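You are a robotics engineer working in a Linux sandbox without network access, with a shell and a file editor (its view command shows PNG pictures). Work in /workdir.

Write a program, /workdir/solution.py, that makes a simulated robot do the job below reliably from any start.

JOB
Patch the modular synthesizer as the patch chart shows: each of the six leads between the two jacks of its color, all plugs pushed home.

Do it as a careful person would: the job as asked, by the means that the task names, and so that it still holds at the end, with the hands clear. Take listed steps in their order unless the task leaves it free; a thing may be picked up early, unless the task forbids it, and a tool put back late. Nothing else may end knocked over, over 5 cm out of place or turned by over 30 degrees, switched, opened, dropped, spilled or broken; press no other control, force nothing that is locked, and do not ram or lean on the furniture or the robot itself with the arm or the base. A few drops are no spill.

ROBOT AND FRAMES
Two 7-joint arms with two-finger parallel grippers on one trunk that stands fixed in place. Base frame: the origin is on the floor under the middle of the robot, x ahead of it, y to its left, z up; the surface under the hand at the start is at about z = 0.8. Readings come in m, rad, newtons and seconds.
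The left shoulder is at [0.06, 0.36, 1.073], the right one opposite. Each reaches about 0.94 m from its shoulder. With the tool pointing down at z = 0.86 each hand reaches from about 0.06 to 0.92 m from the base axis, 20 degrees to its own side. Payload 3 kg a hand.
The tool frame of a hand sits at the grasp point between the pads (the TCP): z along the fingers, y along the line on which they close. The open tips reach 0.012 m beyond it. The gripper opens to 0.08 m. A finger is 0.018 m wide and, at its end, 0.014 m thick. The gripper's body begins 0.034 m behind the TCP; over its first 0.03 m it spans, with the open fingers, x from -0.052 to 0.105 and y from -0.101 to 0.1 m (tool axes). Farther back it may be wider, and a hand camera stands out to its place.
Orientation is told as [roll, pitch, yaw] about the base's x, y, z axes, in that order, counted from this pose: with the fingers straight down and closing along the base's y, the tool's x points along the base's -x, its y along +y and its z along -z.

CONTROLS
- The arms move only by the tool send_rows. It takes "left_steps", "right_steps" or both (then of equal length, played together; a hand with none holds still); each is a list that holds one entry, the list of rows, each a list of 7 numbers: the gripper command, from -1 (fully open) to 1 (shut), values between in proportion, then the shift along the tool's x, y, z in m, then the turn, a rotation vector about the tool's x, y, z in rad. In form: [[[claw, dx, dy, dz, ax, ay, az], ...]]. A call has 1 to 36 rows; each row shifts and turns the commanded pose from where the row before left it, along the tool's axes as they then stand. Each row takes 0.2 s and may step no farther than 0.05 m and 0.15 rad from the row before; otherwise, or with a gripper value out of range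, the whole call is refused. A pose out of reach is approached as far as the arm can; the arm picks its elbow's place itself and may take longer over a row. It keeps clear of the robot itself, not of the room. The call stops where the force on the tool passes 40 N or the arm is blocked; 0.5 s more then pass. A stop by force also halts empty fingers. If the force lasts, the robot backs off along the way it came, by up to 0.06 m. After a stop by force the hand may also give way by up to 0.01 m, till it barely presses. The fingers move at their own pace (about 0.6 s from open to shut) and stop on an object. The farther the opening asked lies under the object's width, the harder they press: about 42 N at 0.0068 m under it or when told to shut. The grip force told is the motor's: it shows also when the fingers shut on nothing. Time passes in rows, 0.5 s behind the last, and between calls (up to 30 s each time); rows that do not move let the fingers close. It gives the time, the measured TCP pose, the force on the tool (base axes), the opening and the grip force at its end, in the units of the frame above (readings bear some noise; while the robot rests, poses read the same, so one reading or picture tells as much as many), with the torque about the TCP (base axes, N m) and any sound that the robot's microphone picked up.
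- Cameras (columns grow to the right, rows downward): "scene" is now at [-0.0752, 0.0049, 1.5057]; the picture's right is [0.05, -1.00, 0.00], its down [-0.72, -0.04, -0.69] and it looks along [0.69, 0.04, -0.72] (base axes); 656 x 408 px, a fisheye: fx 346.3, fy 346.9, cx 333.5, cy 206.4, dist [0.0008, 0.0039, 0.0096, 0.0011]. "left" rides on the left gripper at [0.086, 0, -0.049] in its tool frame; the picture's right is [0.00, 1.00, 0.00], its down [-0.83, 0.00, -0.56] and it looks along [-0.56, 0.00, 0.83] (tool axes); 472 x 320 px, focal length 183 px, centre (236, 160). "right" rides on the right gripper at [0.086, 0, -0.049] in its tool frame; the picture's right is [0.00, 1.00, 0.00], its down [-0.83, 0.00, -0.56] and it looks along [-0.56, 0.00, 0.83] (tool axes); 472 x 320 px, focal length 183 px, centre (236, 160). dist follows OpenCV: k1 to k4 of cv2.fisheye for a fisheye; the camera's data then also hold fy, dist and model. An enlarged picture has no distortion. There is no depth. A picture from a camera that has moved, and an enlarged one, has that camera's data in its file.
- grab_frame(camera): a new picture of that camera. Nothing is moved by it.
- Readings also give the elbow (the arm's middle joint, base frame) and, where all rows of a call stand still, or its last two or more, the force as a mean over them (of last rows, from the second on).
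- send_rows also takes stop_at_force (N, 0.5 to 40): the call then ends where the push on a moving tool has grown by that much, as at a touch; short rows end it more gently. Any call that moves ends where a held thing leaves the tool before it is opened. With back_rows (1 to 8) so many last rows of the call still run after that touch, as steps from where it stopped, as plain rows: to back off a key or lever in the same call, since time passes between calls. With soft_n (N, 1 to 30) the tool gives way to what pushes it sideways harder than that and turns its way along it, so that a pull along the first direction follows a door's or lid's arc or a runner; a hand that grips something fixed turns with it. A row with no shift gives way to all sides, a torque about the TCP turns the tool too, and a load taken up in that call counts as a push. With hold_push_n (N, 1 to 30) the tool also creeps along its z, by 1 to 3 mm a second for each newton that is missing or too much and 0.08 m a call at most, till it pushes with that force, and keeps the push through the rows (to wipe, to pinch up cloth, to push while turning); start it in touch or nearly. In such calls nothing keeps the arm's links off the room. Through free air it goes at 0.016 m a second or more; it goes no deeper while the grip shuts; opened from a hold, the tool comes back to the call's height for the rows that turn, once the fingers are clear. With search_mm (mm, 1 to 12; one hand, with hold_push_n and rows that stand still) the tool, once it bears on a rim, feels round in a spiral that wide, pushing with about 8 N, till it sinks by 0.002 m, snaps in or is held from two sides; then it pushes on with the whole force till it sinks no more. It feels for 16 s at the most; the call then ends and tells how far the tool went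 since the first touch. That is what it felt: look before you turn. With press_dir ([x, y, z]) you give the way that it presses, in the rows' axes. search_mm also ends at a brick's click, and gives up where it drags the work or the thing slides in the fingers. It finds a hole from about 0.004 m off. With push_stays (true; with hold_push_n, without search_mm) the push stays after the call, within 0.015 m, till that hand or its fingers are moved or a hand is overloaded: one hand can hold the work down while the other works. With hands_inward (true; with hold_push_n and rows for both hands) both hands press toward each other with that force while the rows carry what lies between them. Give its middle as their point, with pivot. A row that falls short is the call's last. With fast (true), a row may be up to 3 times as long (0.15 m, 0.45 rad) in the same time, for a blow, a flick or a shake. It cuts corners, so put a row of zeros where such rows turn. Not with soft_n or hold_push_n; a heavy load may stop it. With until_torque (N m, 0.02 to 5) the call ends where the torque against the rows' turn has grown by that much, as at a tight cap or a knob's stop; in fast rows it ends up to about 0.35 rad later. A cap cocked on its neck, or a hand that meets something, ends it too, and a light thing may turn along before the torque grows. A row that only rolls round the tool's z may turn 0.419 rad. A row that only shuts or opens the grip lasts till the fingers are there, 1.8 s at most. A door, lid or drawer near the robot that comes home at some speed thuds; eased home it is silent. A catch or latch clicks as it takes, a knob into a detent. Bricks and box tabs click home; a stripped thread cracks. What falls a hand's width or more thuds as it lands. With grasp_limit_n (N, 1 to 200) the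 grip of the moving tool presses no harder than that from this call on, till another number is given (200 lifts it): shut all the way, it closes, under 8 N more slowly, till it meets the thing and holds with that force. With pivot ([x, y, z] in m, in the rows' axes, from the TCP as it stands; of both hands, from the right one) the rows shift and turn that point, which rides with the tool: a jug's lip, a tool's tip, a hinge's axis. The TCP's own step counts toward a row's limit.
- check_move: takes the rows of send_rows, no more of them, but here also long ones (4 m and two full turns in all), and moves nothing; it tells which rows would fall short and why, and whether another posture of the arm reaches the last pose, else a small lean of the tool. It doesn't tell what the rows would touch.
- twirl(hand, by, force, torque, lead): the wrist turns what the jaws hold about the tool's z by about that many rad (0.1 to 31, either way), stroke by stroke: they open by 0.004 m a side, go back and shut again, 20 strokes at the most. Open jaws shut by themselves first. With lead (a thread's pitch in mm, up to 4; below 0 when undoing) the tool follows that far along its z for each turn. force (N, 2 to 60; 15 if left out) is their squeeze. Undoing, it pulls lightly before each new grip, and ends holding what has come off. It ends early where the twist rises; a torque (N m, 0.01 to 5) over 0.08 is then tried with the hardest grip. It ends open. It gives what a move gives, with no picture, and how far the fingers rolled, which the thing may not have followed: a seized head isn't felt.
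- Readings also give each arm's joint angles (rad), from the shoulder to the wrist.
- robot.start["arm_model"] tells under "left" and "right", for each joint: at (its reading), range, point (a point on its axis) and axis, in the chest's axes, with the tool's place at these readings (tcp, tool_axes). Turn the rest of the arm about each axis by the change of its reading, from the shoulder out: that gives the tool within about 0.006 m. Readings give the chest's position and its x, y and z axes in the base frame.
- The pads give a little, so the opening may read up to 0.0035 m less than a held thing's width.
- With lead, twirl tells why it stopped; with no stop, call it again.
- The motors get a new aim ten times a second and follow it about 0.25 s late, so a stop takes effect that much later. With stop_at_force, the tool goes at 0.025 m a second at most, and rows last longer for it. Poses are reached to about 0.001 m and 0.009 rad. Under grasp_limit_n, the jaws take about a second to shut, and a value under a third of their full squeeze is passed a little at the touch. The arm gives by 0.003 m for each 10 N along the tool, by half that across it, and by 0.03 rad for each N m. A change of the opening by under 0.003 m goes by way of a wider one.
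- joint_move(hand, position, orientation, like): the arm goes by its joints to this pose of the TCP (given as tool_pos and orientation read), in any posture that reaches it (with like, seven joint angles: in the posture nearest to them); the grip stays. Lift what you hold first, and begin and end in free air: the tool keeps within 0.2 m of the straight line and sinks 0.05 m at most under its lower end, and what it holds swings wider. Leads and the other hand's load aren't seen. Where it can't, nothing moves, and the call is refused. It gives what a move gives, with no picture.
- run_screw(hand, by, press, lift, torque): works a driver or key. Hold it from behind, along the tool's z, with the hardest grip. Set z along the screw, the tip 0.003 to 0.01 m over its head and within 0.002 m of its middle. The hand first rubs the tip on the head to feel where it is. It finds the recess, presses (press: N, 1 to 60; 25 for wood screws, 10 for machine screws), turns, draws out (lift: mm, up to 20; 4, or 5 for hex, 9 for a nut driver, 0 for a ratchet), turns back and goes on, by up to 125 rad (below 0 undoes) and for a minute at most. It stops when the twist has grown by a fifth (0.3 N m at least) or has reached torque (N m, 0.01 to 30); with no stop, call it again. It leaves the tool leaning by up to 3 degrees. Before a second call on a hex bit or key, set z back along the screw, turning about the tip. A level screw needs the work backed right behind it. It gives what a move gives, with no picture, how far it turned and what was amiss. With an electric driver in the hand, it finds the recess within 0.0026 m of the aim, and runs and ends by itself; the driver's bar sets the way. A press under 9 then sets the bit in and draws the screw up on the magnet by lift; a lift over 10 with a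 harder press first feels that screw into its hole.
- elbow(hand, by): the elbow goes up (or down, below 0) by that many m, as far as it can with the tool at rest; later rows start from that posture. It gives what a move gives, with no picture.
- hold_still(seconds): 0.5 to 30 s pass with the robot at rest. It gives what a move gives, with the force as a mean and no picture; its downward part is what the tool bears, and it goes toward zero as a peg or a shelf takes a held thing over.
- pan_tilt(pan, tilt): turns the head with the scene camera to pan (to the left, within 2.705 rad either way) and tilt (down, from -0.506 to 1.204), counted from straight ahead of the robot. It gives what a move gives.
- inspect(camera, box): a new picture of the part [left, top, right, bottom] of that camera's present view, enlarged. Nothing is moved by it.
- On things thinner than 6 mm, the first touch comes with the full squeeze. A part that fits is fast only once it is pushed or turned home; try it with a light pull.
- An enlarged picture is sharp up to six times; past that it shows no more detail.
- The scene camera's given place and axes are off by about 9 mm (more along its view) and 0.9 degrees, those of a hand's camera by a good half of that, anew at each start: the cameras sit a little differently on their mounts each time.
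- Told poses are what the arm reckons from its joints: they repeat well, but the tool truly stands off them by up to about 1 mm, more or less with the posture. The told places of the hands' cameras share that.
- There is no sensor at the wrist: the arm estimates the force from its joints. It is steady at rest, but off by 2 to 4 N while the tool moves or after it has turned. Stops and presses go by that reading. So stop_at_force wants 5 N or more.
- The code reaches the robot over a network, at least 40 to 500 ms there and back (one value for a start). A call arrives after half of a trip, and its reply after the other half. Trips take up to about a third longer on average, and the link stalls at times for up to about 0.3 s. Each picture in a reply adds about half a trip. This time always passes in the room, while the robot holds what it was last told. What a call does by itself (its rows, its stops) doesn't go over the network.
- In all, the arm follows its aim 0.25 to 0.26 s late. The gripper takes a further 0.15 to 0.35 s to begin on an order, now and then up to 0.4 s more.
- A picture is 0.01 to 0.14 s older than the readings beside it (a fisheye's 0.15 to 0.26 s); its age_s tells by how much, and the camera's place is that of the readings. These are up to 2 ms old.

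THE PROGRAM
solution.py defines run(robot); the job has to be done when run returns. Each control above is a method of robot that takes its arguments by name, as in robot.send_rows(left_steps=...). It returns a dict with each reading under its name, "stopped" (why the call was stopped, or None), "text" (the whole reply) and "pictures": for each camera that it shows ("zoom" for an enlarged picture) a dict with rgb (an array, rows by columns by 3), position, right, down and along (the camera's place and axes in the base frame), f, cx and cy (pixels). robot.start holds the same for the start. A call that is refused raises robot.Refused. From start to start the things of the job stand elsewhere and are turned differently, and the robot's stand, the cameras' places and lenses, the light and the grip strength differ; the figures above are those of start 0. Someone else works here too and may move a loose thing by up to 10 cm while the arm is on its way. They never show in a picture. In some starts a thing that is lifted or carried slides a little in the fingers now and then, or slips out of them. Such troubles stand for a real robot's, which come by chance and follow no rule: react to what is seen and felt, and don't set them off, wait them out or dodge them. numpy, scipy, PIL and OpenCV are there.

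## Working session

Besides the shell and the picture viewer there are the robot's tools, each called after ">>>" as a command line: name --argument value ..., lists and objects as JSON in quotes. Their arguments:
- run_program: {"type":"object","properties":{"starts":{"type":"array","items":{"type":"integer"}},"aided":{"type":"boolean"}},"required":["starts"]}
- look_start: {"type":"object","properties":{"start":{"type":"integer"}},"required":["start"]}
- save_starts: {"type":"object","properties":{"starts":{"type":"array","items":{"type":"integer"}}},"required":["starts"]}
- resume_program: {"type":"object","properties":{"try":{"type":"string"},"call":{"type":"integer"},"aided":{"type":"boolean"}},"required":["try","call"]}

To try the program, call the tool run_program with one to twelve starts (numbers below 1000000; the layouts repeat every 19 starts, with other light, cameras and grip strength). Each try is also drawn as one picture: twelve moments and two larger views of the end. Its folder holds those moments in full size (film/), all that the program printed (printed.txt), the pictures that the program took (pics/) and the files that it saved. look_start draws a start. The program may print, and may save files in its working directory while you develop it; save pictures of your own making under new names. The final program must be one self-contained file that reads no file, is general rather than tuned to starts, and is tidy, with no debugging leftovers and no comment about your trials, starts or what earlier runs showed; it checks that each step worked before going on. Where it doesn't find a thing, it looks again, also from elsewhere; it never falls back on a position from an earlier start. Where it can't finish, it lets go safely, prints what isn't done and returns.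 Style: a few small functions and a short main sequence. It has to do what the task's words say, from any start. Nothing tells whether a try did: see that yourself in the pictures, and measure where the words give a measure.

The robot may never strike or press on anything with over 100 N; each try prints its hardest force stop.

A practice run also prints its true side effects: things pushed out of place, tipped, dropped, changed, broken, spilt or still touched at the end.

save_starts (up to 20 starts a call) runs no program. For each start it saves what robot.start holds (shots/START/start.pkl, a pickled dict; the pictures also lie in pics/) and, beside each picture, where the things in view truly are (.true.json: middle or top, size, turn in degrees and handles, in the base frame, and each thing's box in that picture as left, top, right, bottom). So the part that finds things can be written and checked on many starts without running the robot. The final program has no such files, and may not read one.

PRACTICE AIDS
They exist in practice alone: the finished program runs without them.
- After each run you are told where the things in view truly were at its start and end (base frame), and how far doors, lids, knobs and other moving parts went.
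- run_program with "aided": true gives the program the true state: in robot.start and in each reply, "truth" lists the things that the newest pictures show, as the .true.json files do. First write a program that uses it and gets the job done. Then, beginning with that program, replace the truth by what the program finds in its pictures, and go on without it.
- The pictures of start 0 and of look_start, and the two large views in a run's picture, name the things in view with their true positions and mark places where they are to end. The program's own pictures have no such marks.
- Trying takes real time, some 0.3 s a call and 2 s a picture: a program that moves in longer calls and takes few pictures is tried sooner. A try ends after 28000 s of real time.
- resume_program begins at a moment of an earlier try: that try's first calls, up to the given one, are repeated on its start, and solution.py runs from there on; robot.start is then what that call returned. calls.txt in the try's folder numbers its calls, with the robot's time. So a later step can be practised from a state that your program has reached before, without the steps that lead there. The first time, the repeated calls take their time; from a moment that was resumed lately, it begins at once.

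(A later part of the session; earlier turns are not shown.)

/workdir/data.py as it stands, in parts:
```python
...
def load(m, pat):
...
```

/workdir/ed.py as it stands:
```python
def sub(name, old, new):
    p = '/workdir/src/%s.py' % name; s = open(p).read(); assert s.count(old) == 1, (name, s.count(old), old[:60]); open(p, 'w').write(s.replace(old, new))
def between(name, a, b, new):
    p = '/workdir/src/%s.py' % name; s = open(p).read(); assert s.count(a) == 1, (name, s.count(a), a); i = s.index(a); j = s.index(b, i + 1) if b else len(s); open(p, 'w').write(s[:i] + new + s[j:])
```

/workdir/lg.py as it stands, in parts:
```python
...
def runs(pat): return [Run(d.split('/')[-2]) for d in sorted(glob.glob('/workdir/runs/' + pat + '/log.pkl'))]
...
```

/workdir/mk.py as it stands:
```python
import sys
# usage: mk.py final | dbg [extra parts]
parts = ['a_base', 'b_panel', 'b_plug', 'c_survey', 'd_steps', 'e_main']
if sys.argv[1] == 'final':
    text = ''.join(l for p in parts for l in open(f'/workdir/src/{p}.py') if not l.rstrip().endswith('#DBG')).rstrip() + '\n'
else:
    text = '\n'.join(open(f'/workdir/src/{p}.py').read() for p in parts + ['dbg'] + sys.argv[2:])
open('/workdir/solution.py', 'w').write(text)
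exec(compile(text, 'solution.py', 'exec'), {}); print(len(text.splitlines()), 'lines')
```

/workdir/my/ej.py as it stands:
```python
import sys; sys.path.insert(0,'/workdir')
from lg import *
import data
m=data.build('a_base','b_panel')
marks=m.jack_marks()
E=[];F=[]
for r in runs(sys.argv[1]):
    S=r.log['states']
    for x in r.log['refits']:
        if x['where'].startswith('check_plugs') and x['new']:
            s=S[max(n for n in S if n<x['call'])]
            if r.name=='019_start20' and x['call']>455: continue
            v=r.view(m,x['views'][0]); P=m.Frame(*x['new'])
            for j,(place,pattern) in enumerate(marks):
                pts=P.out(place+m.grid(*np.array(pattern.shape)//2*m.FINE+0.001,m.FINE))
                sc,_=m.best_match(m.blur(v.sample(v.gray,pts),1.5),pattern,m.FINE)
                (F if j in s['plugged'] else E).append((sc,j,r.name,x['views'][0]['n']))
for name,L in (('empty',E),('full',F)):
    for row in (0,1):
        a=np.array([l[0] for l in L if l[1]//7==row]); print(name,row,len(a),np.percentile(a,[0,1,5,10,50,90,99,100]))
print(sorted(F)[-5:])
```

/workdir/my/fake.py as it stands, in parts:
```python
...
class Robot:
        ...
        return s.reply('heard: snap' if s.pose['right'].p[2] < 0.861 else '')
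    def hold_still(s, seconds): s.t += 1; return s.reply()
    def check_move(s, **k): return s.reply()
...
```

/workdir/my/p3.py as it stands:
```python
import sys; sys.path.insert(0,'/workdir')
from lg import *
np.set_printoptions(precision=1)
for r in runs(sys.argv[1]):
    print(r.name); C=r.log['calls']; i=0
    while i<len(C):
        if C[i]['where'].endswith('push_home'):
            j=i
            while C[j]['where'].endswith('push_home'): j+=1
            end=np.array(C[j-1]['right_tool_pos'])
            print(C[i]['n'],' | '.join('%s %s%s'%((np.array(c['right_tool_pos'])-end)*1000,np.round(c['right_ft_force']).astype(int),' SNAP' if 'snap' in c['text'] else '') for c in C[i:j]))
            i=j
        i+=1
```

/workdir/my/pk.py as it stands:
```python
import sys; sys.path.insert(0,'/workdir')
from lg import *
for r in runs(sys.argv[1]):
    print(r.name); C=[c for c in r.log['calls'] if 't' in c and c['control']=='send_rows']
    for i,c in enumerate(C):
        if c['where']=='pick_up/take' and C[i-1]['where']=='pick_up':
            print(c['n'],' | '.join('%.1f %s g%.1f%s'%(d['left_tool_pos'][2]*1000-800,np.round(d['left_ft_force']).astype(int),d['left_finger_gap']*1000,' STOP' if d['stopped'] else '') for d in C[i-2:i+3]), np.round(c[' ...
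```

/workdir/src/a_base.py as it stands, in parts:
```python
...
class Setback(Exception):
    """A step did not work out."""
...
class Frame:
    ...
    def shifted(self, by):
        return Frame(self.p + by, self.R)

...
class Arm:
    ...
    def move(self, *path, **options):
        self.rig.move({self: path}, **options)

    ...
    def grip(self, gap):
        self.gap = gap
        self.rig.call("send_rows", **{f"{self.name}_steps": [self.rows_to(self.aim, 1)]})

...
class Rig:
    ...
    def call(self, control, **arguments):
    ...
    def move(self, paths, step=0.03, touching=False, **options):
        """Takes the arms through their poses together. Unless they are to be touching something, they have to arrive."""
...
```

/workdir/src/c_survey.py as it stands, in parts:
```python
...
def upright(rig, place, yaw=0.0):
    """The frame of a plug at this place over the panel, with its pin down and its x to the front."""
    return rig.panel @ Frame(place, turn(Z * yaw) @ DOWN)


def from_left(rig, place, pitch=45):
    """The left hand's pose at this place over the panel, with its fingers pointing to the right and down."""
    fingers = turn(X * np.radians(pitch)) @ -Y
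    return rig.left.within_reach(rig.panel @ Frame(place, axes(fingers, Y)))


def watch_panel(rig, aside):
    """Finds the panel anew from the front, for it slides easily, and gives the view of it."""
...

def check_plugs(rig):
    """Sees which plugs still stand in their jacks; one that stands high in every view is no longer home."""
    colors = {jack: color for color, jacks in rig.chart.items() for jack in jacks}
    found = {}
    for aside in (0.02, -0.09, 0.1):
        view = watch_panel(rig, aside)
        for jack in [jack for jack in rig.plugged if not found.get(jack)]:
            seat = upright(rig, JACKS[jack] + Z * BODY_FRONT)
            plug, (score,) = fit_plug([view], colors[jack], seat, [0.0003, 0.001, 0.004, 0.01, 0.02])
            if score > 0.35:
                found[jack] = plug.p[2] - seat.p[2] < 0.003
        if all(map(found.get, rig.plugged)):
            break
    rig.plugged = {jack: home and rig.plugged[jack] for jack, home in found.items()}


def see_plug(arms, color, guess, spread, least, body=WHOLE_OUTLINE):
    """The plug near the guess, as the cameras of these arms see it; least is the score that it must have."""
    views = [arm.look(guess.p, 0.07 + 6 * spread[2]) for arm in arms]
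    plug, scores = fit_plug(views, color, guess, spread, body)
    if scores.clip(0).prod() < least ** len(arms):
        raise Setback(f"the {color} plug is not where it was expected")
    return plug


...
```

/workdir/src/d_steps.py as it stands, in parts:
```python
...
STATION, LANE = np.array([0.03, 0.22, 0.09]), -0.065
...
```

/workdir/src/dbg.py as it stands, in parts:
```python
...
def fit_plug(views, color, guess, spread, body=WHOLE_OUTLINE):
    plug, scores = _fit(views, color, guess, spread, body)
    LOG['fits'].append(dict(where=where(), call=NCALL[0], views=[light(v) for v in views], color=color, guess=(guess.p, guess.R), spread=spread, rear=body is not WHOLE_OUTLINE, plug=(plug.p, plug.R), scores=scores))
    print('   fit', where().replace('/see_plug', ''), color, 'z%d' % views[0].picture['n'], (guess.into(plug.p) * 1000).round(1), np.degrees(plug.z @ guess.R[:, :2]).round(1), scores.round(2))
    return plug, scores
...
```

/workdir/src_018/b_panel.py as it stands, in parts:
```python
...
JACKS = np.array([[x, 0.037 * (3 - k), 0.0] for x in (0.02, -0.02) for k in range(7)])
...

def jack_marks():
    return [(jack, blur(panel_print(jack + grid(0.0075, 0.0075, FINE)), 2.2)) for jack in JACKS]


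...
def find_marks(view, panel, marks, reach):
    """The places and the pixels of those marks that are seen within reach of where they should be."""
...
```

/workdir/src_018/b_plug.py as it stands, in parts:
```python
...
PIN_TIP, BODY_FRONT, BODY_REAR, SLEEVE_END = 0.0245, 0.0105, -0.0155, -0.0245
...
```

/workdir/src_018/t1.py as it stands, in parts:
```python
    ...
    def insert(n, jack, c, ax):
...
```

```bash
cd /workdir && python - <<'E'
from ed import *
between('c_survey','def check_plugs(rig):','def see_plug','''def check_plugs(rig):
    """Looks whether the plugs are still home. One that is hidden from every side is taken to be."""
    colors = {jack: color for color, jacks in rig.chart.items() for jack in jacks}
    unsure, high = set(rig.plugged), set()
    for aside in (0.02, -0.09, 0.1):
        view = watch_panel(rig, aside)
        for jack in sorted(unsure):
            seat = upright(rig, JACKS[jack] + Z * BODY_FRONT)
            plug, (score,) = fit_plug([view], colors[jack], seat, [0.0003, 0.001, 0.004, 0.01, 0.02])
            if score > 0.35 and plug.p[2] - seat.p[2] < 0.003:
                unsure.remove(jack)
            elif score > 0.5:
                high.add(jack)
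            elif find_marks(view, rig.panel, [JACK_MARKS[jack]], 0.001)[0].size:
                unsure.remove(jack)
                del rig.plugged[jack]
        if not unsure:
            break
    rig.plugged.update(dict.fromkeys(unsure & high, False))


''')
sub('c_survey','jack_marks()','JACK_MARKS')
sub('b_panel','''def jack_marks():
    return [(jack,''','''JACK_MARKS = [(jack,''')
E
sed -i 's/m.jack_marks()/m.JACK_MARKS/' my/ej.py
grep -c "left the tool" runs/01[5-9]*/printed.txt | grep -v ":0"; grep -h "heard" runs/01[789]*/printed.txt | sed 's/.*heard/heard/' | cut -c1-30 | sort | uniq -c
cat > my/fs.py <<'E'
import sys; sys.path.insert(0,'/workdir')
from lg import *
import collections
np.set_printoptions(precision=2)
D=collections.defaultdict(list)
for r in runs(sys.argv[1]):
    k=collections.Counter()
    for f in r.log['fits']:
        if r.name=='019_start20' and f['call']>455: continue
        w=f['where'].split('/')[0]
        if 'see_plug' not in f['where']: continue
        if w=='plug_in': w+=' rear' if last=='hand_over' else ' side'
        if w=='catch': w+=' 1' if last=='pick_up' else ' 2'
        last=w
        d=(f['plug'][0]-f['guess'][0])@f['guess'][1]*1000; a=np.degrees(f['plug'][1][:,2]@f['guess'][1][:,:2])
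        D[w].append((np.r_[d,a,f['scores'],np.prod(f['scores'].clip(0))**(1/len(f['scores']))],r.name,f['color'],f['views'][0]['n']))
for w,L in D.items():
    A=np.array([l[0] for l in L]); print(w,len(A)); print('  min',A.min(0)); print('  med',np.median(A,0)); print('  max',A.max(0))
    print('  lowest',[l[1:] for l in sorted(L,key=lambda l:l[0][-1])[:3]])
E
python my/fs.py '019*'; python my/pk.py '019*2[03]'; python my/p3.py '019*2[47]'
```

```text
runs/019_start20/printed.txt:2
      1 heard: pop']
     32 heard: snap', 'stopped in row 
    156 heard: snap']
pick_up 35
  min [-0.27 -1.87 -2.19 -0.09 -4.1   0.72  0.72]
  med [-0.09 -0.2  -0.08 -0.02 -0.24  0.85  0.85]
  max [0.31 1.41 3.52 0.05 1.77 0.93 0.93]
  lowest [('019_start20', 'purple', 20), ('019_start27', 'purple', 20), ('019_start20', 'green', 112)]
catch 1 35
  min [-7.53 -6.31 -3.94 -4.22 -1.11  0.65  0.58  0.68]
  med [-2.68 -3.54 -1.48 -3.32  0.57  0.78  0.85  0.8 ]
  max [ 0.41  2.36  4.07 -2.11  3.    0.94  0.93  0.89]
  lowest [('019_start23', 'orange', 43), ('019_start50', 'orange', 45), ('019_start28', 'orange', 45)]
catch 2 35
  min [-1.06 -1.39 -0.95 -0.62 -1.87  0.65  0.7   0.74]
  med [ 0.03  0.03 -0.24  0.37  0.01  0.79  0.86  0.84]
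  max [1.16 1.29 2.05 1.3  2.71 0.95 1.02 0.93]
  lowest [('019_start24', 'orange', 46), ('019_start23', 'orange', 45), ('019_start50', 'red', 137)]
plug_in side 35
  min [-1.18 -1.46 -2.73 -1.54 -0.63  0.48  0.35  0.45]
  med [0.02 0.02 0.01 0.1  0.05 0.65 0.48 0.56]
  max [1.42 0.98 1.14 4.19 0.89 0.86 0.67 0.67]
  lowest [('019_start50', 'green', 119), ('019_start24', 'green', 119), ('019_start28', 'green', 120)]
hand_over 35
  min [-0.12 -1.82 -2.   -0.06 -1.81  0.74  0.74]
  med [-0.05  0.17  0.46  0.01  0.54  0.93  0.93]
  max [0.04 3.3  2.26 0.06 4.5  1.02 1.02]
  lowest [('019_start50', 'red', 144), ('019_start23', 'red', 144), ('019_start27', 'red', 144)]
plug_in rear 35
  min [-3.95 -1.83 -2.26 -4.49 -1.31  0.57  0.43  0.55]
  med [-0.68 -0.16  0.07  0.22  0.17  0.73  0.57  0.65]
  max [2.5  0.94 1.5  2.43 1.21 0.92 0.74 0.83]
  lowest [('019_start28', 'green', 126), ('019_start50', 'green', 125), ('019_start24', 'orange', 55)]
019_start20
67 17.1 [0 1 2] g8.5 | 16.3 [0 1 2] g18.7 | 13.5 [ 0 -1 -1] g18.7 | 13.6 [-1 -1 -1] g10.9 | 283.8 [ 0 -1 -1] g10.9 [-0.    0.   -1.52]
146 15.0 [1 0 2] g7.5 | 15.9 [ 2 -1  1] g18.4 | 13.1 [-2  1  0] g18.4 | 13.1 [-2  1  0] g10.9 | 283.5 [-2  0  1] g10.9 [ 0.   -0.   -1.56]
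225 16.5 [-1 -2 -2] g7.1 | 16.5 [ 0 -3 -2] g19.4 | 13.1 [-1  1  2] g19.4 | 12.9 [0 0 2] g10.9 | 282.6 [0 2 1] g10.9 [ 0.   -0.   -1.56]
304 16.0 [0 1 1] g7.8 | 16.1 [0 1 1] g19.0 | 13.4 [0 1 0] g19.0 | 13.4 [-1  0  0] g10.9 | 284.1 [-2  1 -2] g10.9 [-0.   -0.   -1.55]
383 16.5 [0 3 0] g7.1 | 16.6 [0 2 0] g19.4 | 13.6 [ 0 -2  2] g19.4 | 13.7 [ 0 -2  2] g10.9 | 283.0 [-2 -2  1] g10.9 [-0.    0.   -1.58]
699 15.5 [-2  1 -2] g8.2 | 15.7 [-2  1 -2] g19.0 | 13.3 [ 0  0 -1] g19.0 | 13.3 [ 0  0 -1] g10.9 | 282.6 [ 1  0 -2] g10.9 [-0.    0.   -1.53]
019_start23
66 16.5 [-2  1 -1] g7.6 | 16.5 [-2  1 -1] g18.5 | 13.6 [2 1 2] g18.5 | 13.5 [2 1 2] g10.6 | 283.5 [3 1 0] g10.6 [-0.   -0.   -1.57]
146 18.0 [-3  3  1] g7.1 | 18.1 [-3  2  1] g19.0 | 14.6 [ 2 -1 -1] g19.0 | 14.5 [ 1 -2 -1] g10.6 | 285.0 [ 2  0 -2] g10.6 [-0.    0.   -1.62]
225 18.1 [0 1 1] g7.3 | 18.1 [0 2 1] g19.3 | 15.1 [1 0 1] g19.3 | 14.9 [1 0 1] g10.6 | 284.5 [ 3 -2 -3] g10.6 [-0.    0.   -1.48]
304 16.6 [-1 -1  1] g9.0 | 16.5 [-1  0  1] g18.9 | 13.4 [0 1 2] g18.9 | 13.5 [0 1 1] g10.6 | 282.8 [ 0 -1 -2] g10.6 [-0.01  0.   -1.6 ]
384 17.0 [2 0 3] g9.0 | 16.8 [2 0 2] g18.9 | 13.5 [-1  0 -1] g18.9 | 13.5 [ 0 -1 -1] g10.6 | 284.5 [1 1 1] g10.6 [-0.   -0.   -1.66]
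463 17.5 [-2  0  0] g7.4 | 17.6 [-1  0  0] g19.5 | 14.9 [1 1 0] g19.5 | 14.9 [ 0  0 -1] g10.6 | 284.0 [ 2  1 -2] g10.6 [ 0.    0.   -1.61]
019_start24
94 [ 0.4 -0.2  5.9] [-3 -3  6] | [ 0.1  0.1 -0.1] [-4 -4 24] SNAP | [0. 0. 0.] [-4  0  4]
118 [-0.6  0.2 12.9] [-1  1  0] | [-0.3 -0.2  0.2] [2 0 2] SNAP | [-0.1  0.   0. ] [-1 -4 18] | [0. 0. 0.] [ 1 -1  4]
174 [-0.2 -0.5  6.9] [-2 -2  5] | [0. 0. 0.] [ 1 -3 24] SNAP | [0. 0. 0.] [1 0 7]
198 [-0.5  0.1 12.8] [ 0 -1  3] | [-0.1  0.   0. ] [ 1 -1  3] SNAP | [0. 0. 0.] [-1 -2 18] | [0. 0. 0.] [ 1 -1  4]
254 [0.4 0.  6.3] [0 0 5] | [0.1 0.  0.1] [ 1 -1 23] SNAP | [0. 0. 0.] [1 1 3]
278 [ 0.  -0.5  7.9] [ 1 -2  3] | [ 0.1 -0.1  0. ] [-2 -2 18] SNAP | [0. 0. 0.] [ 0 -2  4]
333 [-0.2 -0.3  6.5] [-1 -4  5] | [-0.1  0.  -0.1] [-1 -6 24] SNAP | [0. 0. 0.] [ 0 -2  5]
357 [ 0.5  0.1 12.7] [0 0 1] | [ 0.2 -0.1  0.1] [-1 -1  1] SNAP | [0.1 0.  0. ] [-2 -4 14] | [0. 0. 0.] [ 0 -2  2]
416 [0.2 0.1 6.4] [ 0 -1  6] | [0.1 0.  0. ] [ 1 -4 25] SNAP | [0. 0. 0.] [-1 -1  2]
440 [-0.1  0.5  8.3] [ 0 -2  4] | [0. 0. 0.] [-1 -2 15] SNAP | [0. 0. 0.] [0 0 4]
498 [-0.1 -0.2  6.4] [0 0 3] | [ 0.   0.  -0.1] [ 0 -2 25] SNAP | [0. 0. 0.] [0 0 6]
522 [ 0.1 -0.5  6.9] [ 0 -2  3] | [0. 0. 0.] [-4 -4 17] SNAP | [0. 0. 0.] [ 0 -2  6]
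019_start27
94 [0.3 0.  7.1] [ 5 -3  1] | [ 0.1 -0.1 -0.1] [ 5 -2 16] SNAP | [0. 0. 0.] [ 3 -2  2]
118 [ 0.2 -0.7  6.8] [1 3 1] | [ 0.  -0.2  0. ] [ 0  0 14] SNAP | [0. 0. 0.] [1 0 0]
173 [ 0.1 -0.1  7.7] [0 0 3] | [0. 0. 0.] [ 4 -3 18] SNAP | [0. 0. 0.] [ 2 -1  2]
197 [-0.1  0.   9.2] [0 0 4] | [0. 0. 0.] [-2  1 14] SNAP | [0. 0. 0.] [-2  2  1]
252 [0.4 0.2 6.6] [1 2 6] | [0. 0. 0.] [ 2  0 23] SNAP | [0. 0. 0.] [1 2 6]
276 [-1.  -0.8 12.6] [0 1 3] | [-0.2 -0.2  0. ] [1 0 0] SNAP | [0. 0. 0.] [-3 -2 15] | [0. 0. 0.] [-1  0  3]
332 [ 0.1 -0.4  8. ] [4 2 1] | [0.1 0.  0. ] [ 3  0 15] SNAP | [0. 0. 0.] [1 0 2]
356 [-0.1 -0.1  7.5] [ 2 -2  4] | [0.1 0.  0. ] [-1 -3 21] SNAP | [0. 0. 0.] [ 2 -1  6]
411 [ 0.1 -0.2  6.7] [ 0 -1  3] | [ 0.  -0.1  0. ] [ 1 -3 18] SNAP | [0. 0. 0.] [ 0 -1  3]
435 [-0.4  0.1  8.3] [ 0 -3  3] | [-0.1  0.1  0. ] [ 2 -4 16] SNAP | [0. 0. 0.] [ 1 -4  4]
489 [0.  0.  6.8] [1 0 3] | [0. 0. 0.] [ 0 -2 21] SNAP | [0. 0. 0.] [2 0 4]
513 [-1.1  0.1 13.6] [4 2 1] | [ 0.  -0.3  0.1] [1 1 2] SNAP | [ 0.1 -0.1  0. ] [-1 -1 17] | [0. 0. 0.] [2 2 5]
```

```bash
cd /workdir && cat > src/t3.py <<'E'
FAULTS = ['right2', 'left_ho', 'left1', 'right1', 'high', 'left_catch']
ORDER = ['purple', 'orange', 'blue', 'yellow', 'green', 'red']
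DONE = set(); NOW = [None]
def due(rig, kind):
    k = int(round(rig.robot.start['left_tool_pos'][0] * 1e4))
    if NOW[0] and FAULTS[(ORDER.index(NOW[0]) + k) % len(FAULTS)] == kind and NOW[0] not in DONE:
        DONE.add(NOW[0]); print('FAULT', kind, NOW[0]); return True
def drop(arm):
    arm.grip(0.035); arm.rig.call('hold_still', seconds=1.0); arm.grip(0)
    raise Setback('injected')
_adv = advance
def advance(rig, color):
    NOW[0] = color; _adv(rig, color)
_carry = carry
def carry(rig, jack):
    if rig.right.holding and due(rig, 'panel1' if rig.left.holding else 'panel2'):
        rig.panel = rig.panel.shifted(np.array([-0.04, 0.06, 0]) if jack % 2 else np.array([-0.02, -0.037, 0]))
    _carry(rig, jack)
    if rig.right.holding:
        if rig.left.holding:
            if due(rig, 'left1'): drop(rig.left)
            if due(rig, 'right1'): drop(rig.right)
        elif due(rig, 'right2'): drop(rig.right)
_ho = hand_over
def hand_over(rig, color, jack):
    if due(rig, 'left_ho'): drop(rig.left)
    _ho(rig, color, jack)
_catch = catch; STUCK = [0]
def catch(rig, color):
    if due(rig, 'left_catch'):
        rig.left.move(from_left(rig, STATION + [0, 0.09, 0.212], 60)); drop(rig.left)
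    if due(rig, 'lay'): STUCK[0] = 4
    if STUCK[0]:
        STUCK[0] -= 1; raise Setback('injected')
    _catch(rig, color)
_push = push_home
def push_home(rig, mouth):
    home = _push(rig, mouth)
    if not rig.left.holding and due(rig, 'high') or rig.left.holding and due(rig, 'high1'):
        rig.right.move(rig.right.aim.shifted(Z * 0.006), touching=True)
    return home
_flp = find_lying_plug
def find_lying_plug(rig, color):
    plug = _flp(rig, color)
    return plug.shifted(np.array([0.0, -0.05, 0])) if due(rig, 'moved') else plug
E
python mk.py dbg t3; python - <<'E'
import pickle,glob
print({s:int(round(pickle.load(open('/workdir/shots/%d/start.pkl'%s,'rb'))['left_tool_pos'][0]*1e4))%6 for s in range(19)})
E
```

```text
1052 lines
{0: 1, 1: 5, 2: 4, 3: 2, 4: 3, 5: 1, 6: 3, 7: 5, 8: 4, 9: 3, 10: 2, 11: 0, 12: 5, 13: 1, 14: 0, 15: 1, 16: 0, 17: 1, 18: 1}
```

>>> run_program --starts '[11,15,3,4,2,1]' --aided true

```text
start 11: the program ran to its end; ended at 2561 s after 1383 calls; force stops 0; side effects: none; picture: runs/020_start11/film.png
truly, at the start (base frame, m): green patch lead middle [0.599, 0.003, 0.803]; green plug middle [0.597, 0.143, 0.806], turned 179.0 degrees; green plug middle [0.59, -0.136, 0.806], turned 179.0 degrees; orange patch lead middle [0.631, 0.012, 0.803]; orange plug middle [0.628, 0.151, 0.806], turned 179.0 degrees; orange plug middle [0.624, -0.128, 0.806], turned 179.0 degrees; red patch lead middle [0.665, 0.025, 0.803]; red plug middle [0.663, 0.164, 0.806], turned 179.0 degrees; red plug middle [0.657, -0.115, 0.806], turned 179.0 degrees; purple patch lead middle [0.707, -0.006, 0.803]; purple plug middle [0.703, 0.133, 0.806], turned 180.0 degrees; purple plug middle [0.702, -0.146, 0.806], turned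 180.0 degrees; yellow patch lead middle [0.754, 0.044, 0.803]; yellow plug middle [0.753, 0.183, 0.806], turned 179.0 degrees; yellow plug middle [0.746, -0.096, 0.806], turned 179.0 degrees; blue patch lead middle [0.803, 0.065, 0.803]
truly, at the end (base frame, m): green patch lead middle [0.64, -0.334, 0.912]; green plug middle [0.637, -0.291, 0.851], turned -178.0 degrees; green plug middle [0.597, -0.329, 0.851], turned -170.0 degrees; orange patch lead middle [0.637, -0.124, 0.822]; orange plug middle [0.609, -0.135, 0.809], turned -110.0 degrees; orange plug middle [0.62, -0.197, 0.848], turned 111.0 degrees; red patch lead middle [0.764, -0.082, 0.81]; red plug middle [0.853, 0.01, 0.806], turned -11.0 degrees; red plug middle [0.639, -0.135, 0.809], turned -173.0 degrees; purple patch lead middle [0.741, 0.218, 0.807]; purple plug middle [0.701, 0.13, 0.807], turned -92.0 degrees; purple plug middle [0.775, 0.22, 0.806], turned -114.0 degrees; yellow patch lead middle [0.635, -0.237, 0.923]; yellow plug middle [0.595, -0.218, 0.851], turned -178.0 degrees; yellow plug middle [0.636, -0.254, 0.851], turned -170.0 degrees; blue patch lead middle [0.889, 0.207, 0.804]
ind_lying_plug/find_lying_plug/fit_lying_plug red z390 [-0.1 -3.9  5.8] [-0.   6.1] [0.46]
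   fit pick_up red z391 [-0.1 -0.7 -0.6] [-0.   0.7] [0.86]
   #1366 pick_up send_rows ['left hand out of reach, approached as far as the arm can: row 6 (row 6: the arm is stretched; short by 0.004 m and 0.0 rad)']
   #1368 pick_up/take send_rows ['left hand out of reach, approached as far as the arm can: row 2 (row 2: the arm is stretched; short by 0.005 m and 0.0 rad)']
Setback: the hand missed the plug.
-- check_plugs #1376 t 2547.3
   marks [18] [ 0.2  0.2 -0.   0.3]
   panel [0.6164, -0.3284, 0.8403] 1.47
   fit check_plugs yellow z392 [ 0.1 -0.1 -0.6] [0.5 0.5] [0.7]
   fit check_plugs green z392 [-0.1 -0.1 -1.4] [0.1 0.5] [0.68]
   fit check_plugs yellow z392 [ 0.1  0.  -0.6] [0.2 0.4] [0.85]
   fit check_plugs green z392 [-0.1 -0.1 -0. ] [-0.7  0.1] [0.72]
plugged {1: 1, 7: 1, 10: 1, 2: 1}
Not done: these leads are not patched: purple, orange, blue, red
END t 2560.8 calls 1383 zooms 393

start 15: the program ran to its end; ended at 1822 s after 1268 calls; force stops 1, the hardest at 40 N; side effects: msyn green a on the floor; msyn green b on the floor; picture: runs/020_start15/film.png
truly, at the start (base frame, m): green patch lead middle [0.546, 0.117, 0.803]; green plug middle [0.553, 0.256, 0.806], turned 175.0 degrees; green plug middle [0.528, -0.022, 0.806], turned 175.0 degrees; orange patch lead middle [0.593, 0.113, 0.803]; orange plug middle [0.584, 0.252, 0.806], turned -178.0 degrees; orange plug middle [0.592, -0.027, 0.806], turned -178.0 degrees; red patch lead middle [0.631, 0.08, 0.803]; red plug middle [0.63, 0.22, 0.806], turned 178.0 degrees; red plug middle [0.622, -0.059, 0.806], turned 178.0 degrees; purple patch lead middle [0.671, 0.07, 0.803]; purple plug middle [0.664, 0.21, 0.806], turned -179.0 degrees; purple plug middle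 [0.668, -0.069, 0.806], turned -179.0 degrees; yellow patch lead middle [0.701, 0.085, 0.803]; yellow plug middle [0.696, 0.224, 0.806], turned 180.0 degrees; yellow plug middle [0.696, -0.055, 0.806], turned 180.0 degrees; blue patch lead middle [0.763, 0.106, 0.803]
truly, at the end (base frame, m): green patch lead middle [0.396, 0.367, 0.007]; green plug middle [0.459, 0.426, 0.006], turned 62.0 degrees; green plug middle [0.428, 0.329, 0.006], turned -8.0 degrees; orange patch lead middle [0.588, 0.129, 0.806]; orange plug middle [0.586, 0.253, 0.807], turned -49.0 degrees; orange plug middle [0.643, 0.051, 0.806], turned -68.0 degrees; red patch lead middle [0.661, 0.093, 0.812]; red plug middle [0.629, 0.208, 0.808], turned -38.0 degrees; red plug middle [0.703, 0.072, 0.807], turned 25.0 degrees; purple patch lead middle [0.668, 0.094, 0.805]; purple plug middle [0.675, 0.186, 0.806], turned -66.0 degrees; purple plug middle [0.734, 0.074, 0.806], turned 12.0 degrees; yellow patch lead middle [0.593, -0.18, 0.927]; yellow plug middle [0.563, -0.151, 0.851], turned -171.0 degrees; yellow plug middle [0.601, -0.19, 0.851], turned -176.0 degrees; blue patch lead middle [0.602, -0.341, 0.898]
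  -5.8] [ 4.5 -4.3] [0.09 0.48]
Setback: the red plug is not where it was expected.
-- catch red #1242 t 1779.2
   fit catch/catch red z331 [-44.4 -24.9  -9.5] [ 6.  -2.5] [0.08 0.48]
Setback: the red plug is not where it was expected.
-- lay_down red #1249 t 1785.4
   r [ 0.45 -0.6   1.1 ] F [1.5, 0.7, 1.1] gap 0.06 q [-2.2, 1.1, 2.0, 2.2, -0.9, 1.6, 0.2] el [-0.03, -0.61, 1.26]
   l [0.631 0.224 0.817] F [-0.8, 0.2, -0.8] gap 0.011 q [0.0, 0.5, 0.2, 2.1, -0.2, 0.6, -1.1] el [0.29, 0.34, 1.31]
-- check_plugs #1261 t 1811.5
   marks [19] [-0.1 -0.1 -0.2 -0.1]
   panel [0.5779, -0.2634, 0.8381] -3.33
   fit check_plugs yellow z333 [-0.  -0.3  2. ] [ 0.1 -0.3] [0.68]
   fit check_plugs blue z333 [0.  0.6 0.7] [0.3 0.8] [0.78]
   fit check_plugs yellow z333 [ 0.  -0.  -0.4] [ 0.3 -0.4] [0.8]
   fit check_plugs blue z333 [-0.2  0.2 -0.8] [-0.  -0.8] [0.72]
plugged {12: 1, 4: 1, 1: 1, 7: 1}
Not done: these leads are not patched: purple, orange, green, red
END t 1822.2 calls 1268 zooms 334

start 3: the program ran to its end; ended at 1507 s after 1023 calls; force stops 0; side effects: none; picture: runs/020_start3/film.png
truly, at the start (base frame, m): green patch lead middle [0.586, 0.056, 0.803]; green plug middle [0.587, 0.196, 0.806], turned 177.0 degrees; green plug middle [0.575, -0.083, 0.806], turned 177.0 degrees; orange patch lead middle [0.635, 0.038, 0.803]; orange plug middle [0.619, 0.177, 0.806], turned -175.0 degrees; orange plug middle [0.642, -0.102, 0.806], turned -175.0 degrees; red patch lead middle [0.684, 0.045, 0.803]; red plug middle [0.675, 0.185, 0.806], turned -179.0 degrees; red plug middle [0.682, -0.094, 0.806], turned -179.0 degrees; purple patch lead middle [0.715, 0.029, 0.803]; purple plug middle [0.71, 0.168, 0.806], turned 180.0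 degrees; purple plug middle [0.71, -0.111, 0.806], turned 180.0 degrees; yellow patch lead middle [0.747, 0.062, 0.803]; yellow plug middle [0.742, 0.202, 0.806], turned -180.0 degrees; yellow plug middle [0.743, -0.077, 0.806], turned -180.0 degrees; blue patch lead middle [0.794, 0.044, 0.803]
truly, at the end (base frame, m): green patch lead middle [0.558, 0.175, 0.798]; green plug middle [0.544, 0.187, 0.73], turned -72.0 degrees; green plug middle [0.547, 0.189, 0.753], turned 166.0 degrees; orange patch lead middle [0.656, -0.472, 0.914]; orange plug middle [0.663, -0.427, 0.851], turned 178.0 degrees; orange plug middle [0.622, -0.463, 0.851], turned 173.0 degrees; red patch lead middle [0.703, 0.064, 0.806]; red plug middle [0.676, 0.184, 0.806], turned -24.0 degrees; red plug middle [0.763, -0.008, 0.806], turned -65.0 degrees; purple patch lead middle [0.676, -0.423, 0.903]; purple plug middle [0.662, -0.464, 0.851], turned -51.0 degrees; purple plug middle [0.624, -0.389, 0.851], turned 179.0 degrees; yellow patch lead middle [0.661, -0.272, 0.912]; yellow plug middle [0.629, -0.241, 0.851], turned 93.0 degrees; yellow plug middle [0.667, -0.279, 0.851], turned -139.0 degrees; blue patch lead middle [0.644, -0.427, 0.924]
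1  ] F [0.6, 1.1, 0.2] gap 0.0598 q [-2.2, 1.1, 2.0, 2.2, -0.9, 1.6, 0.2] el [-0.03, -0.61, 1.26]
   l [0.677 0.193 0.817] F [0.4, -0.2, 0.3] gap 0.0112 q [-0.0, 0.7, 0.3, 1.8, -0.3, 0.7, -1.1] el [0.32, 0.34, 1.27]
-- check_plugs #1016 t 1495.8
   marks [16] [ 0.   0.2 -0.4 -0.4]
   panel [0.6442, -0.3511, 0.8419] -1.88
   fit check_plugs yellow z296 [ 0.1 -0.4  0.6] [ 0.2 -1.2] [0.66]
   fit check_plugs blue z296 [-0.1  0.7  2.1] [-0.3  0.8] [0.78]
   fit check_plugs orange z296 [-0.1 -0.2 -0.8] [-0.3  1.7] [0.61]
   fit check_plugs purple z296 [-0.1  0.9  0.7] [-0.2 -1.2] [0.65]
   fit check_plugs yellow z296 [-0.  -0.1 -1.6] [ 0.2 -0.1] [0.77]
   fit check_plugs purple z296 [-0.1  0.4 -1.8] [-0.2 -0.6] [0.64]
   fit check_plugs blue z296 [-0.2  0.2 -1.4] [ 0.  -1.2] [0.75]
   fit check_plugs orange z296 [-0.1 -0.  -0.7] [-0.3 -0.4] [0.71]
plugged {6: 1, 11: 1, 13: 1, 5: 1, 12: 1, 1: 1, 7: 1, 4: 1}
Not done: these leads are not patched: green, red
END t 1507.0 calls 1023 zooms 297

start 4: the program ran to its end; ended at 1554 s after 1010 calls; force stops 0; side effects: msyn green a on the floor; msyn green b on the floor; picture: runs/020_start4/film.png
truly, at the start (base frame, m): green patch lead middle [0.546, 0.071, 0.803]; green plug middle [0.554, 0.211, 0.806], turned 175.0 degrees; green plug middle [0.528, -0.067, 0.806], turned 175.0 degrees; orange patch lead middle [0.589, 0.076, 0.803]; orange plug middle [0.591, 0.215, 0.806], turned 177.0 degrees; orange plug middle [0.577, -0.063, 0.806], turned 177.0 degrees; red patch lead middle [0.624, 0.037, 0.803]; red plug middle [0.626, 0.176, 0.806], turned 177.0 degrees; red plug middle [0.61, -0.102, 0.806], turned 177.0 degrees; purple patch lead middle [0.661, 0.072, 0.803]; purple plug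 middle [0.657, 0.212, 0.806], turned 179.0 degrees; purple plug middle [0.654, -0.067, 0.806], turned 179.0 degrees; yellow patch lead middle [0.695, 0.08, 0.803]; yellow plug middle [0.696, 0.219, 0.806], turned 178.0 degrees; yellow plug middle [0.685, -0.059, 0.806], turned 178.0 degrees; blue patch lead middle [0.771, 0.115, 0.803]
truly, at the end (base frame, m): green patch lead middle [0.505, -0.11, 0.007]; green plug middle [0.492, -0.015, 0.006], turned -105.0 degrees; green plug middle [0.451, -0.135, 0.006], turned 177.0 degrees; orange patch lead middle [0.585, -0.406, 0.903]; orange plug middle [0.586, -0.36, 0.851], turned 177.0 degrees; orange plug middle [0.543, -0.394, 0.851], turned -178.0 degrees; red patch lead middle [0.662, 0.054, 0.807]; red plug middle [0.627, 0.173, 0.806], turned -17.0 degrees; red plug middle [0.728, -0.022, 0.806], turned -73.0 degrees; purple patch lead middle [0.595, -0.358, 0.907]; purple plug middle [0.548, -0.32, 0.851], turned 178.0 degrees; purple plug middle [0.584, -0.397, 0.851], turned 180.0 degrees; yellow patch lead middle [0.608, 0.176, 0.806]; yellow plug middle [0.611, 0.052, 0.808], turned -158.0 degrees; yellow plug middle [0.628, 0.215, 0.808], turned -140.0 degrees; blue patch lead middle [0.571, -0.363, 0.922]
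5.3  -2.9] [-13.1  -0.3] [0.09 0.52]
Setback: the red plug is not where it was expected.
-- lay_down red #991 t 1513.1
   r [ 0.452 -0.599  1.1  ] F [-0.5, -0.5, -0.2] gap 0.0598 q [-2.2, 1.1, 2.0, 2.2, -0.9, 1.6, 0.2] el [-0.03, -0.61, 1.26]
   l [0.628 0.187 0.818] F [-0.2, 1.5, 0.6] gap 0.0108 q [0.0, 0.5, 0.3, 2.0, -0.2, 0.6, -1.2] el [0.29, 0.33, 1.3]
-- check_plugs #1003 t 1541.4
   marks [17] [-0.3  0.1 -0.2 -0. ]
   panel [0.5716, -0.2853, 0.8399] -3.77
   fit check_plugs blue z271 [0.1 0.5 0.8] [0.1 0.1] [0.83]
   fit check_plugs orange z271 [-0.   0.1  0.7] [-0.  -0.3] [0.79]
   fit check_plugs purple z271 [-0.  -0.1 -1. ] [-0.  -0.2] [0.47]
   fit check_plugs purple z271 [-0.1  0.6 -2. ] [-0.3 -0.5] [0.71]
   fit check_plugs blue z271 [-0.2  1.2 -0.7] [-0.1  1. ] [0.69]
   fit check_plugs orange z271 [-0.1 -0.  -0.7] [-0.6 -0.4] [0.82]
plugged {6: 1, 11: 1, 13: 1, 5: 1, 12: 1, 4: 1}
Not done: these leads are not patched: yellow, green, red
END t 1554.1 calls 1010 zooms 272

start 2: the program ran to its end; ended at 1826 s after 1160 calls; force stops 2, the hardest at 47 N; side effects: msyn red a on the floor; msyn red b on the floor; msyn blue a on the floor; msyn blue b on the floor; picture: runs/020_start2/film.png
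truly, at the start (base frame, m): green patch lead middle [0.555, 0.186, 0.803]; green plug middle [0.547, 0.325, 0.806], turned -179.0 degrees; green plug middle [0.553, 0.046, 0.806], turned -179.0 degrees; orange patch lead middle [0.593, 0.179, 0.803]; orange plug middle [0.588, 0.318, 0.806], turned 180.0 degrees; orange plug middle [0.588, 0.039, 0.806], turned 180.0 degrees; red patch lead middle [0.629, 0.185, 0.803]; red plug middle [0.624, 0.324, 0.806], turned 180.0 degrees; red plug middle [0.624, 0.045, 0.806], turned 180.0 degrees; purple patch lead middle [0.665, 0.179, 0.803]; purple plug middle [0.66, 0.318, 0.806], turned 180.0 degrees; purple plug middle [0.66, 0.039, 0.806], turned 180.0 degrees; yellow patch lead middle [0.696, 0.16, 0.803]; yellow plug middle [0.694, 0.299, 0.806], turned 179.0 degrees; yellow plug middle [0.688, 0.02, 0.806], turned 179.0 degrees; blue patch lead middle [0.752, 0.22, 0.803]
truly, at the end (base frame, m): green patch lead middle [0.564, 0.223, 0.807]; green plug middle [0.656, 0.13, 0.806], turned -106.0 degrees; green plug middle [0.554, 0.308, 0.806], turned 97.0 degrees; orange patch lead middle [0.592, -0.284, 0.913]; orange plug middle [0.594, -0.244, 0.851], turned 92.0 degrees; orange plug middle [0.551, -0.277, 0.851], turned -147.0 degrees; red patch lead middle [0.46, -0.025, 0.006]; red plug middle [0.349, 0.042, 0.007], turned -178.0 degrees; red plug middle [0.502, -0.138, 0.006], turned 162.0 degrees; purple patch lead middle [0.601, -0.242, 0.917]; purple plug middle [0.558, -0.203, 0.851], turned -173.0 degrees; purple plug middle [0.591, -0.281, 0.851], turned 173.0 degrees; yellow patch lead middle [0.727, 0.196, 0.809]; yellow plug middle [0.693, 0.298, 0.807], turned -44.0 degrees; yellow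 plug middle [0.761, 0.182, 0.806], turned 68.0 degrees; blue patch lead middle [0.397, 0.107, 0.004]
lug/fit_lying_plug red z321 [-0.   1.8 -0.6] [0.  8.5] [0.34]
   fit pick_up/find_lying_plug/find_lying_plug/fit_lying_plug red z321 [ -0.1   1.6 -12.4] [ 0.  13.1] [0.32]
Setback: the red lead is not in sight.
-- pick_up red #1134 t 1785.0
   fit pick_up/find_lying_plug/find_lying_plug/fit_lying_plug red z326 [0.  1.4 0.6] [0.  8.1] [0.35]
   fit pick_up/find_lying_plug/find_lying_plug/fit_lying_plug red z326 [ -0.    3.5 -12.2] [-0.   0.4] [0.29]
Setback: the red lead is not in sight.
-- check_plugs #1153 t 1812.9
   marks [17] [-0.2  0.  -0.1 -0.3]
   panel [0.5809, -0.167, 0.8403] -5.25
   fit check_plugs orange z328 [-0.1  0.5 -1.1] [-0.1 -1.8] [0.68]
   fit check_plugs purple z328 [-0.1 -0.3 -0.2] [-0.2  0.3] [0.69]
   fit check_plugs purple z328 [-0.1  0.3 -1.5] [-0.2 -0.5] [0.64]
   fit check_plugs orange z328 [-0.1 -0.2 -0.1] [-0.5 -1.2] [0.68]
plugged {6: 1, 11: 1, 13: 1, 5: 1}
Not done: these leads are not patched: blue, yellow, green, red
END t 1825.5 calls 1160 zooms 329

start 1: the program ran to its end; ended at 2408 s after 1264 calls; force stops 5, the hardest at 40 N; side effects: none; picture: runs/020_start1/film.png
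truly, at the start (base frame, m): green patch lead middle [0.56, 0.13, 0.803]; green plug middle [0.553, 0.269, 0.806], turned -179.0 degrees; green plug middle [0.556, -0.01, 0.806], turned -179.0 degrees; orange patch lead middle [0.597, 0.154, 0.803]; orange plug middle [0.594, 0.294, 0.806], turned 179.0 degrees; orange plug middle [0.59, 0.015, 0.806], turned 179.0 degrees; red patch lead middle [0.636, 0.115, 0.803]; red plug middle [0.631, 0.254, 0.806], turned 180.0 degrees; red plug middle [0.631, -0.025, 0.806], turned 180.0 degrees; purple patch lead middle [0.665, 0.129, 0.803]; purple plug middle [0.66, 0.268, 0.806], turned 180.0 degrees; purple plug middle [0.66, -0.011, 0.806], turned 180.0 degrees; yellow patch lead middle [0.705, 0.156, 0.803]; yellow plug middle [0.699, 0.295, 0.806], turned -180.0 degrees; yellow plug middle [0.7, 0.016, 0.806], turned -180.0 degrees; blue patch lead middle [0.738, 0.121, 0.803]
truly, at the end (base frame, m): green patch lead middle [0.598, -0.241, 0.911]; green plug middle [0.607, -0.196, 0.851], turned 90.0 degrees; green plug middle [0.566, -0.233, 0.851], turned -161.0 degrees; orange patch lead middle [0.617, 0.285, 0.807]; orange plug middle [0.579, 0.247, 0.806], turned 25.0 degrees; orange plug middle [0.618, 0.278, 0.806], turned -175.0 degrees; red patch lead middle [0.638, 0.113, 0.803]; red plug middle [0.632, 0.253, 0.806], turned -177.0 degrees; red plug middle [0.631, -0.026, 0.806], turned 179.0 degrees; purple patch lead middle [0.599, -0.314, 0.924]; purple plug middle [0.566, -0.27, 0.851], turned 84.0 degrees; purple plug middle [0.606, -0.344, 0.851], turned -128.0 degrees; yellow patch lead middle [0.726, 0.173, 0.805]; yellow plug middle [0.673, 0.284, 0.806], turned -115.0 degrees; yellow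 plug middle [0.802, 0.139, 0.806], turned -22.0 degrees; blue patch lead middle [0.769, 0.277, 0.808]
ind_lying_plug/fit_lying_plug red z342 [-0.1 -1.1 11.4] [0.  6.8] [0.68]
   fit pick_up red z343 [0.  0.9 1.5] [ 0.  -2.4] [0.68]
   #1247 pick_up send_rows ["stopped in row 11 (left hand): the force on the tool changed by as much as was asked; the commanded pose now lies on the row's lin"]
   #1249 pick_up/take send_rows ["stopped in row 4 (left hand): the force on the tool changed by as much as was asked; the commanded pose now lies on the row's line"]
Setback: the hand missed the plug.
-- check_plugs #1257 t 2392.1
   marks [15] [-2.  -0.2  0.7 -0.1]
   panel [0.587, -0.233, 0.8391] -0.53
   fit check_plugs green z344 [-0.   0.3 -2.1] [ 0.1 -0.2] [0.66]
   fit check_plugs purple z344 [-0.1  0.1  0. ] [-0.   0.1] [0.76]
   fit check_plugs green z344 [-0.  -0.  -1.9] [-0.   1.1] [0.71]
   fit check_plugs purple z344 [-0.1  0.5 -2.3] [-0.1  0.5] [0.65]
plugged {6: 1, 11: 1, 10: 1, 2: 1}
Not done: these leads are not patched: orange, blue, yellow, red
END t 2407.6 calls 1264 zooms 345
```

```bash
cd /workdir && cat > my/o.py <<'E'
import sys,re,glob
AB={'pick_up':'pk','catch':'ca','plug_in':'in','hand_over':'ho','hand_back':'hb','unplug':'un','lay_down':'LAY','check_plugs':'|'}
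for d in sorted(glob.glob('/workdir/runs/'+sys.argv[1])):
    print('\n==',d.split('/')[-1],end=''); n=0; lim=int(sys.argv[2]) if len(sys.argv)>2 else 14; col=None
    for l in open(d+'/printed.txt'):
        w=l.split()
        if l.startswith('-- '):
            if w[1]=='pick_up' and w[2]!=col: col=w[2]; n=0; print('\n '+col,end=': ')
            n+=1
            if n<=lim: print(AB[w[1]]+(re.search('#\d+',l)[0] if w[1]!='check_plugs' else ''),end=' ')
            elif n==lim+1: print('...',end='')
        elif n>lim: pass
        elif l.startswith('FAULT'): print('<%s>'%w[1],end=' ')
        elif l.startswith('Setback') and 'injected' not in l:
            print('!'+('unseen' if 'was expected' in l else 'slip' if 'left the tool' in l else 'reach' if 'reach' in l else 'force' if 'force' in l else 'miss' if 'missed' in l else 'nolead' if 'lead is not' in l else 'panel' if 'synth' in l else l[9:50].strip()),end=' ')
print()
E
python my/o.py '020*' 11 2>/dev/null
```

```text
== 020_start1
 purple: pk#54 <left_catch> pk#73 ca#89 in#102 ho#118 in#126 | 
 orange: pk#152 ca#168 in#181 ho#197 in#205 <right2> in#218 !unseen in#231 !unseen in#244 !unseen | un#266 hb#279 ...
 blue: pk#396 ca#412 in#425 <left_ho> un#445 hb#458 ca#466 !unseen ca#473 !unseen ca#480 !unseen LAY#487 | pk#502 !miss ...
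 yellow: pk#662 ca#678 in#691 <left1> hb#704 ca#712 !unseen ca#719 !unseen ca#726 !unseen LAY#733 | pk#748 ca#764 !unseen ...
 green: pk#866 !miss pk#883 !miss pk#900 ca#916 in#929 <right1> in#940 !unseen LAY#951 | pk#967 ca#983 in#996 ...
 red: pk#1047 !miss pk#1063 !force pk#1078 !miss pk#1093 !miss | pk#1117 !miss pk#1132 !miss pk#1149 !miss pk#1165 !force | pk#1189 !miss ...
== 020_start11
 purple: pk#54 ca#69 in#82 ho#98 in#106 <right2> un#114 hb#127 ca#136 !unseen ca#143 !unseen ca#150 !unseen LAY#157 ...
 orange: pk#308 ca#324 !unseen ca#331 !unseen ca#338 !unseen ca#345 !unseen LAY#352 | pk#367 !unseen pk#378 !unseen pk#389 ca#405 ...
 blue: pk#551 ca#567 in#580 <left1> hb#593 ca#602 !unseen ca#609 !unseen ca#616 !unseen LAY#623 | pk#638 !miss pk#655 !miss ...
 yellow: pk#782 !miss pk#798 !miss pk#814 !miss pk#831 ca#847 in#860 <right1> LAY#868 | pk#883 ca#899 in#912 ...
 green: pk#1018 ca#1034 in#1047 ho#1063 in#1071 <high> | 
 red: pk#1104 <left_catch> pk#1124 !miss pk#1141 !miss pk#1158 !miss | un#1189 in#1202 | pk#1228 !miss pk#1244 !miss pk#1261 !miss ...
== 020_start15
 purple: pk#54 ca#68 in#81 <left_ho> un#101 hb#114 ca#123 !unseen ca#130 !unseen ca#137 !unseen LAY#144 | pk#159 !force ...
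 orange: pk#289 ca#305 in#318 <left1> hb#331 ca#339 !unseen ca#346 !unseen ca#353 !unseen LAY#360 | pk#375 ca#391 !unseen ...
 blue: pk#504 ca#520 in#533 <right1> in#544 !unseen in#555 !unseen in#566 !unseen LAY#577 | pk#593 ca#609 in#622 ...
 yellow: pk#672 ca#688 in#701 ho#717 in#725 <high> | un#758 in#771 | 
 green: pk#797 <left_catch> pk#816 ca#830 in#843 ho#859 !miss ho#867 !miss ho#875 !miss | un#892 hb#905 ca#913 !unseen ...
 red: pk#1024 ca#1039 in#1052 ho#1068 in#1076 <right2> un#1084 hb#1097 ca#1105 !unseen ca#1112 !unseen ca#1119 !unseen LAY#1126 ...
== 020_start2
 purple: pk#54 ca#69 in#82 ho#98 in#106 <high> | un#139 in#152 | 
 orange: pk#178 <left_catch> pk#199 !miss pk#216 ca#232 in#245 ho#261 in#269 | 
 blue: pk#295 ca#311 in#324 ho#340 in#348 <right2> in#361 !unseen in#374 !unseen in#387 !unseen | un#409 hb#422 ...
 yellow: pk#540 ca#556 in#569 <left_ho> un#589 hb#602 ca#610 !unseen ca#617 !unseen ca#624 !unseen LAY#631 | pk#646 ...
 green: pk#764 ca#778 in#791 <left1> hb#804 ca#812 !unseen ca#819 !unseen ca#826 !unseen LAY#833 | pk#848 ca#862 !unseen ...
 red: pk#962 ca#976 in#989 <right1> in#1000 !unseen ca#1011 !slip pk#1013 !force | pk#1028 !nolead pk#1042 !nolead pk#1056 !nolead pk#1070 !nolead ...
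== 020_start3
 purple: pk#54 ca#69 in#82 <left1> hb#95 ca#104 in#117 ho#133 in#141 | 
 orange: pk#167 ca#183 in#196 <right1> in#207 !unseen ca#218 !slip ca#220 in#233 ho#249 in#257 | 
 blue: pk#283 ca#299 in#312 ho#328 in#336 <high> | 
 yellow: pk#363 <left_catch> pk#384 ca#400 in#413 ho#429 in#437 | un#469 in#482 | 
 green: pk#508 ca#524 in#537 ho#553 in#561 <right2> in#574 !unseen in#587 !unseen in#600 un#619 !miss | un#640 ...
 red: pk#797 ca#812 in#825 <left_ho> un#845 hb#858 ca#866 !unseen ca#873 !unseen ca#880 !unseen LAY#887 | pk#902 ...
== 020_start4
 purple: pk#54 ca#69 in#82 <right1> ca#90 in#103 ho#119 !reach ho#121 in#129 | 
 orange: pk#155 ca#171 in#184 ho#200 in#208 <high> | un#241 in#254 | 
 blue: pk#280 <left_catch> pk#300 ca#315 in#328 ho#344 in#352 | 
 yellow: pk#378 ca#394 in#407 ho#423 in#431 <right2> un#439 hb#452 ca#460 !unseen ca#467 !unseen ca#474 !unseen LAY#481 ...
 green: pk#573 ca#587 in#600 <left_ho> un#620 hb#633 ca#641 !unseen ca#648 !unseen ca#655 !unseen LAY#662 | pk#677 ...
 red: pk#805 ca#819 in#832 <left1> hb#845 ca#853 !unseen ca#860 !unseen ca#867 !unseen LAY#874 | pk#889 ca#903 !unseen ...
```

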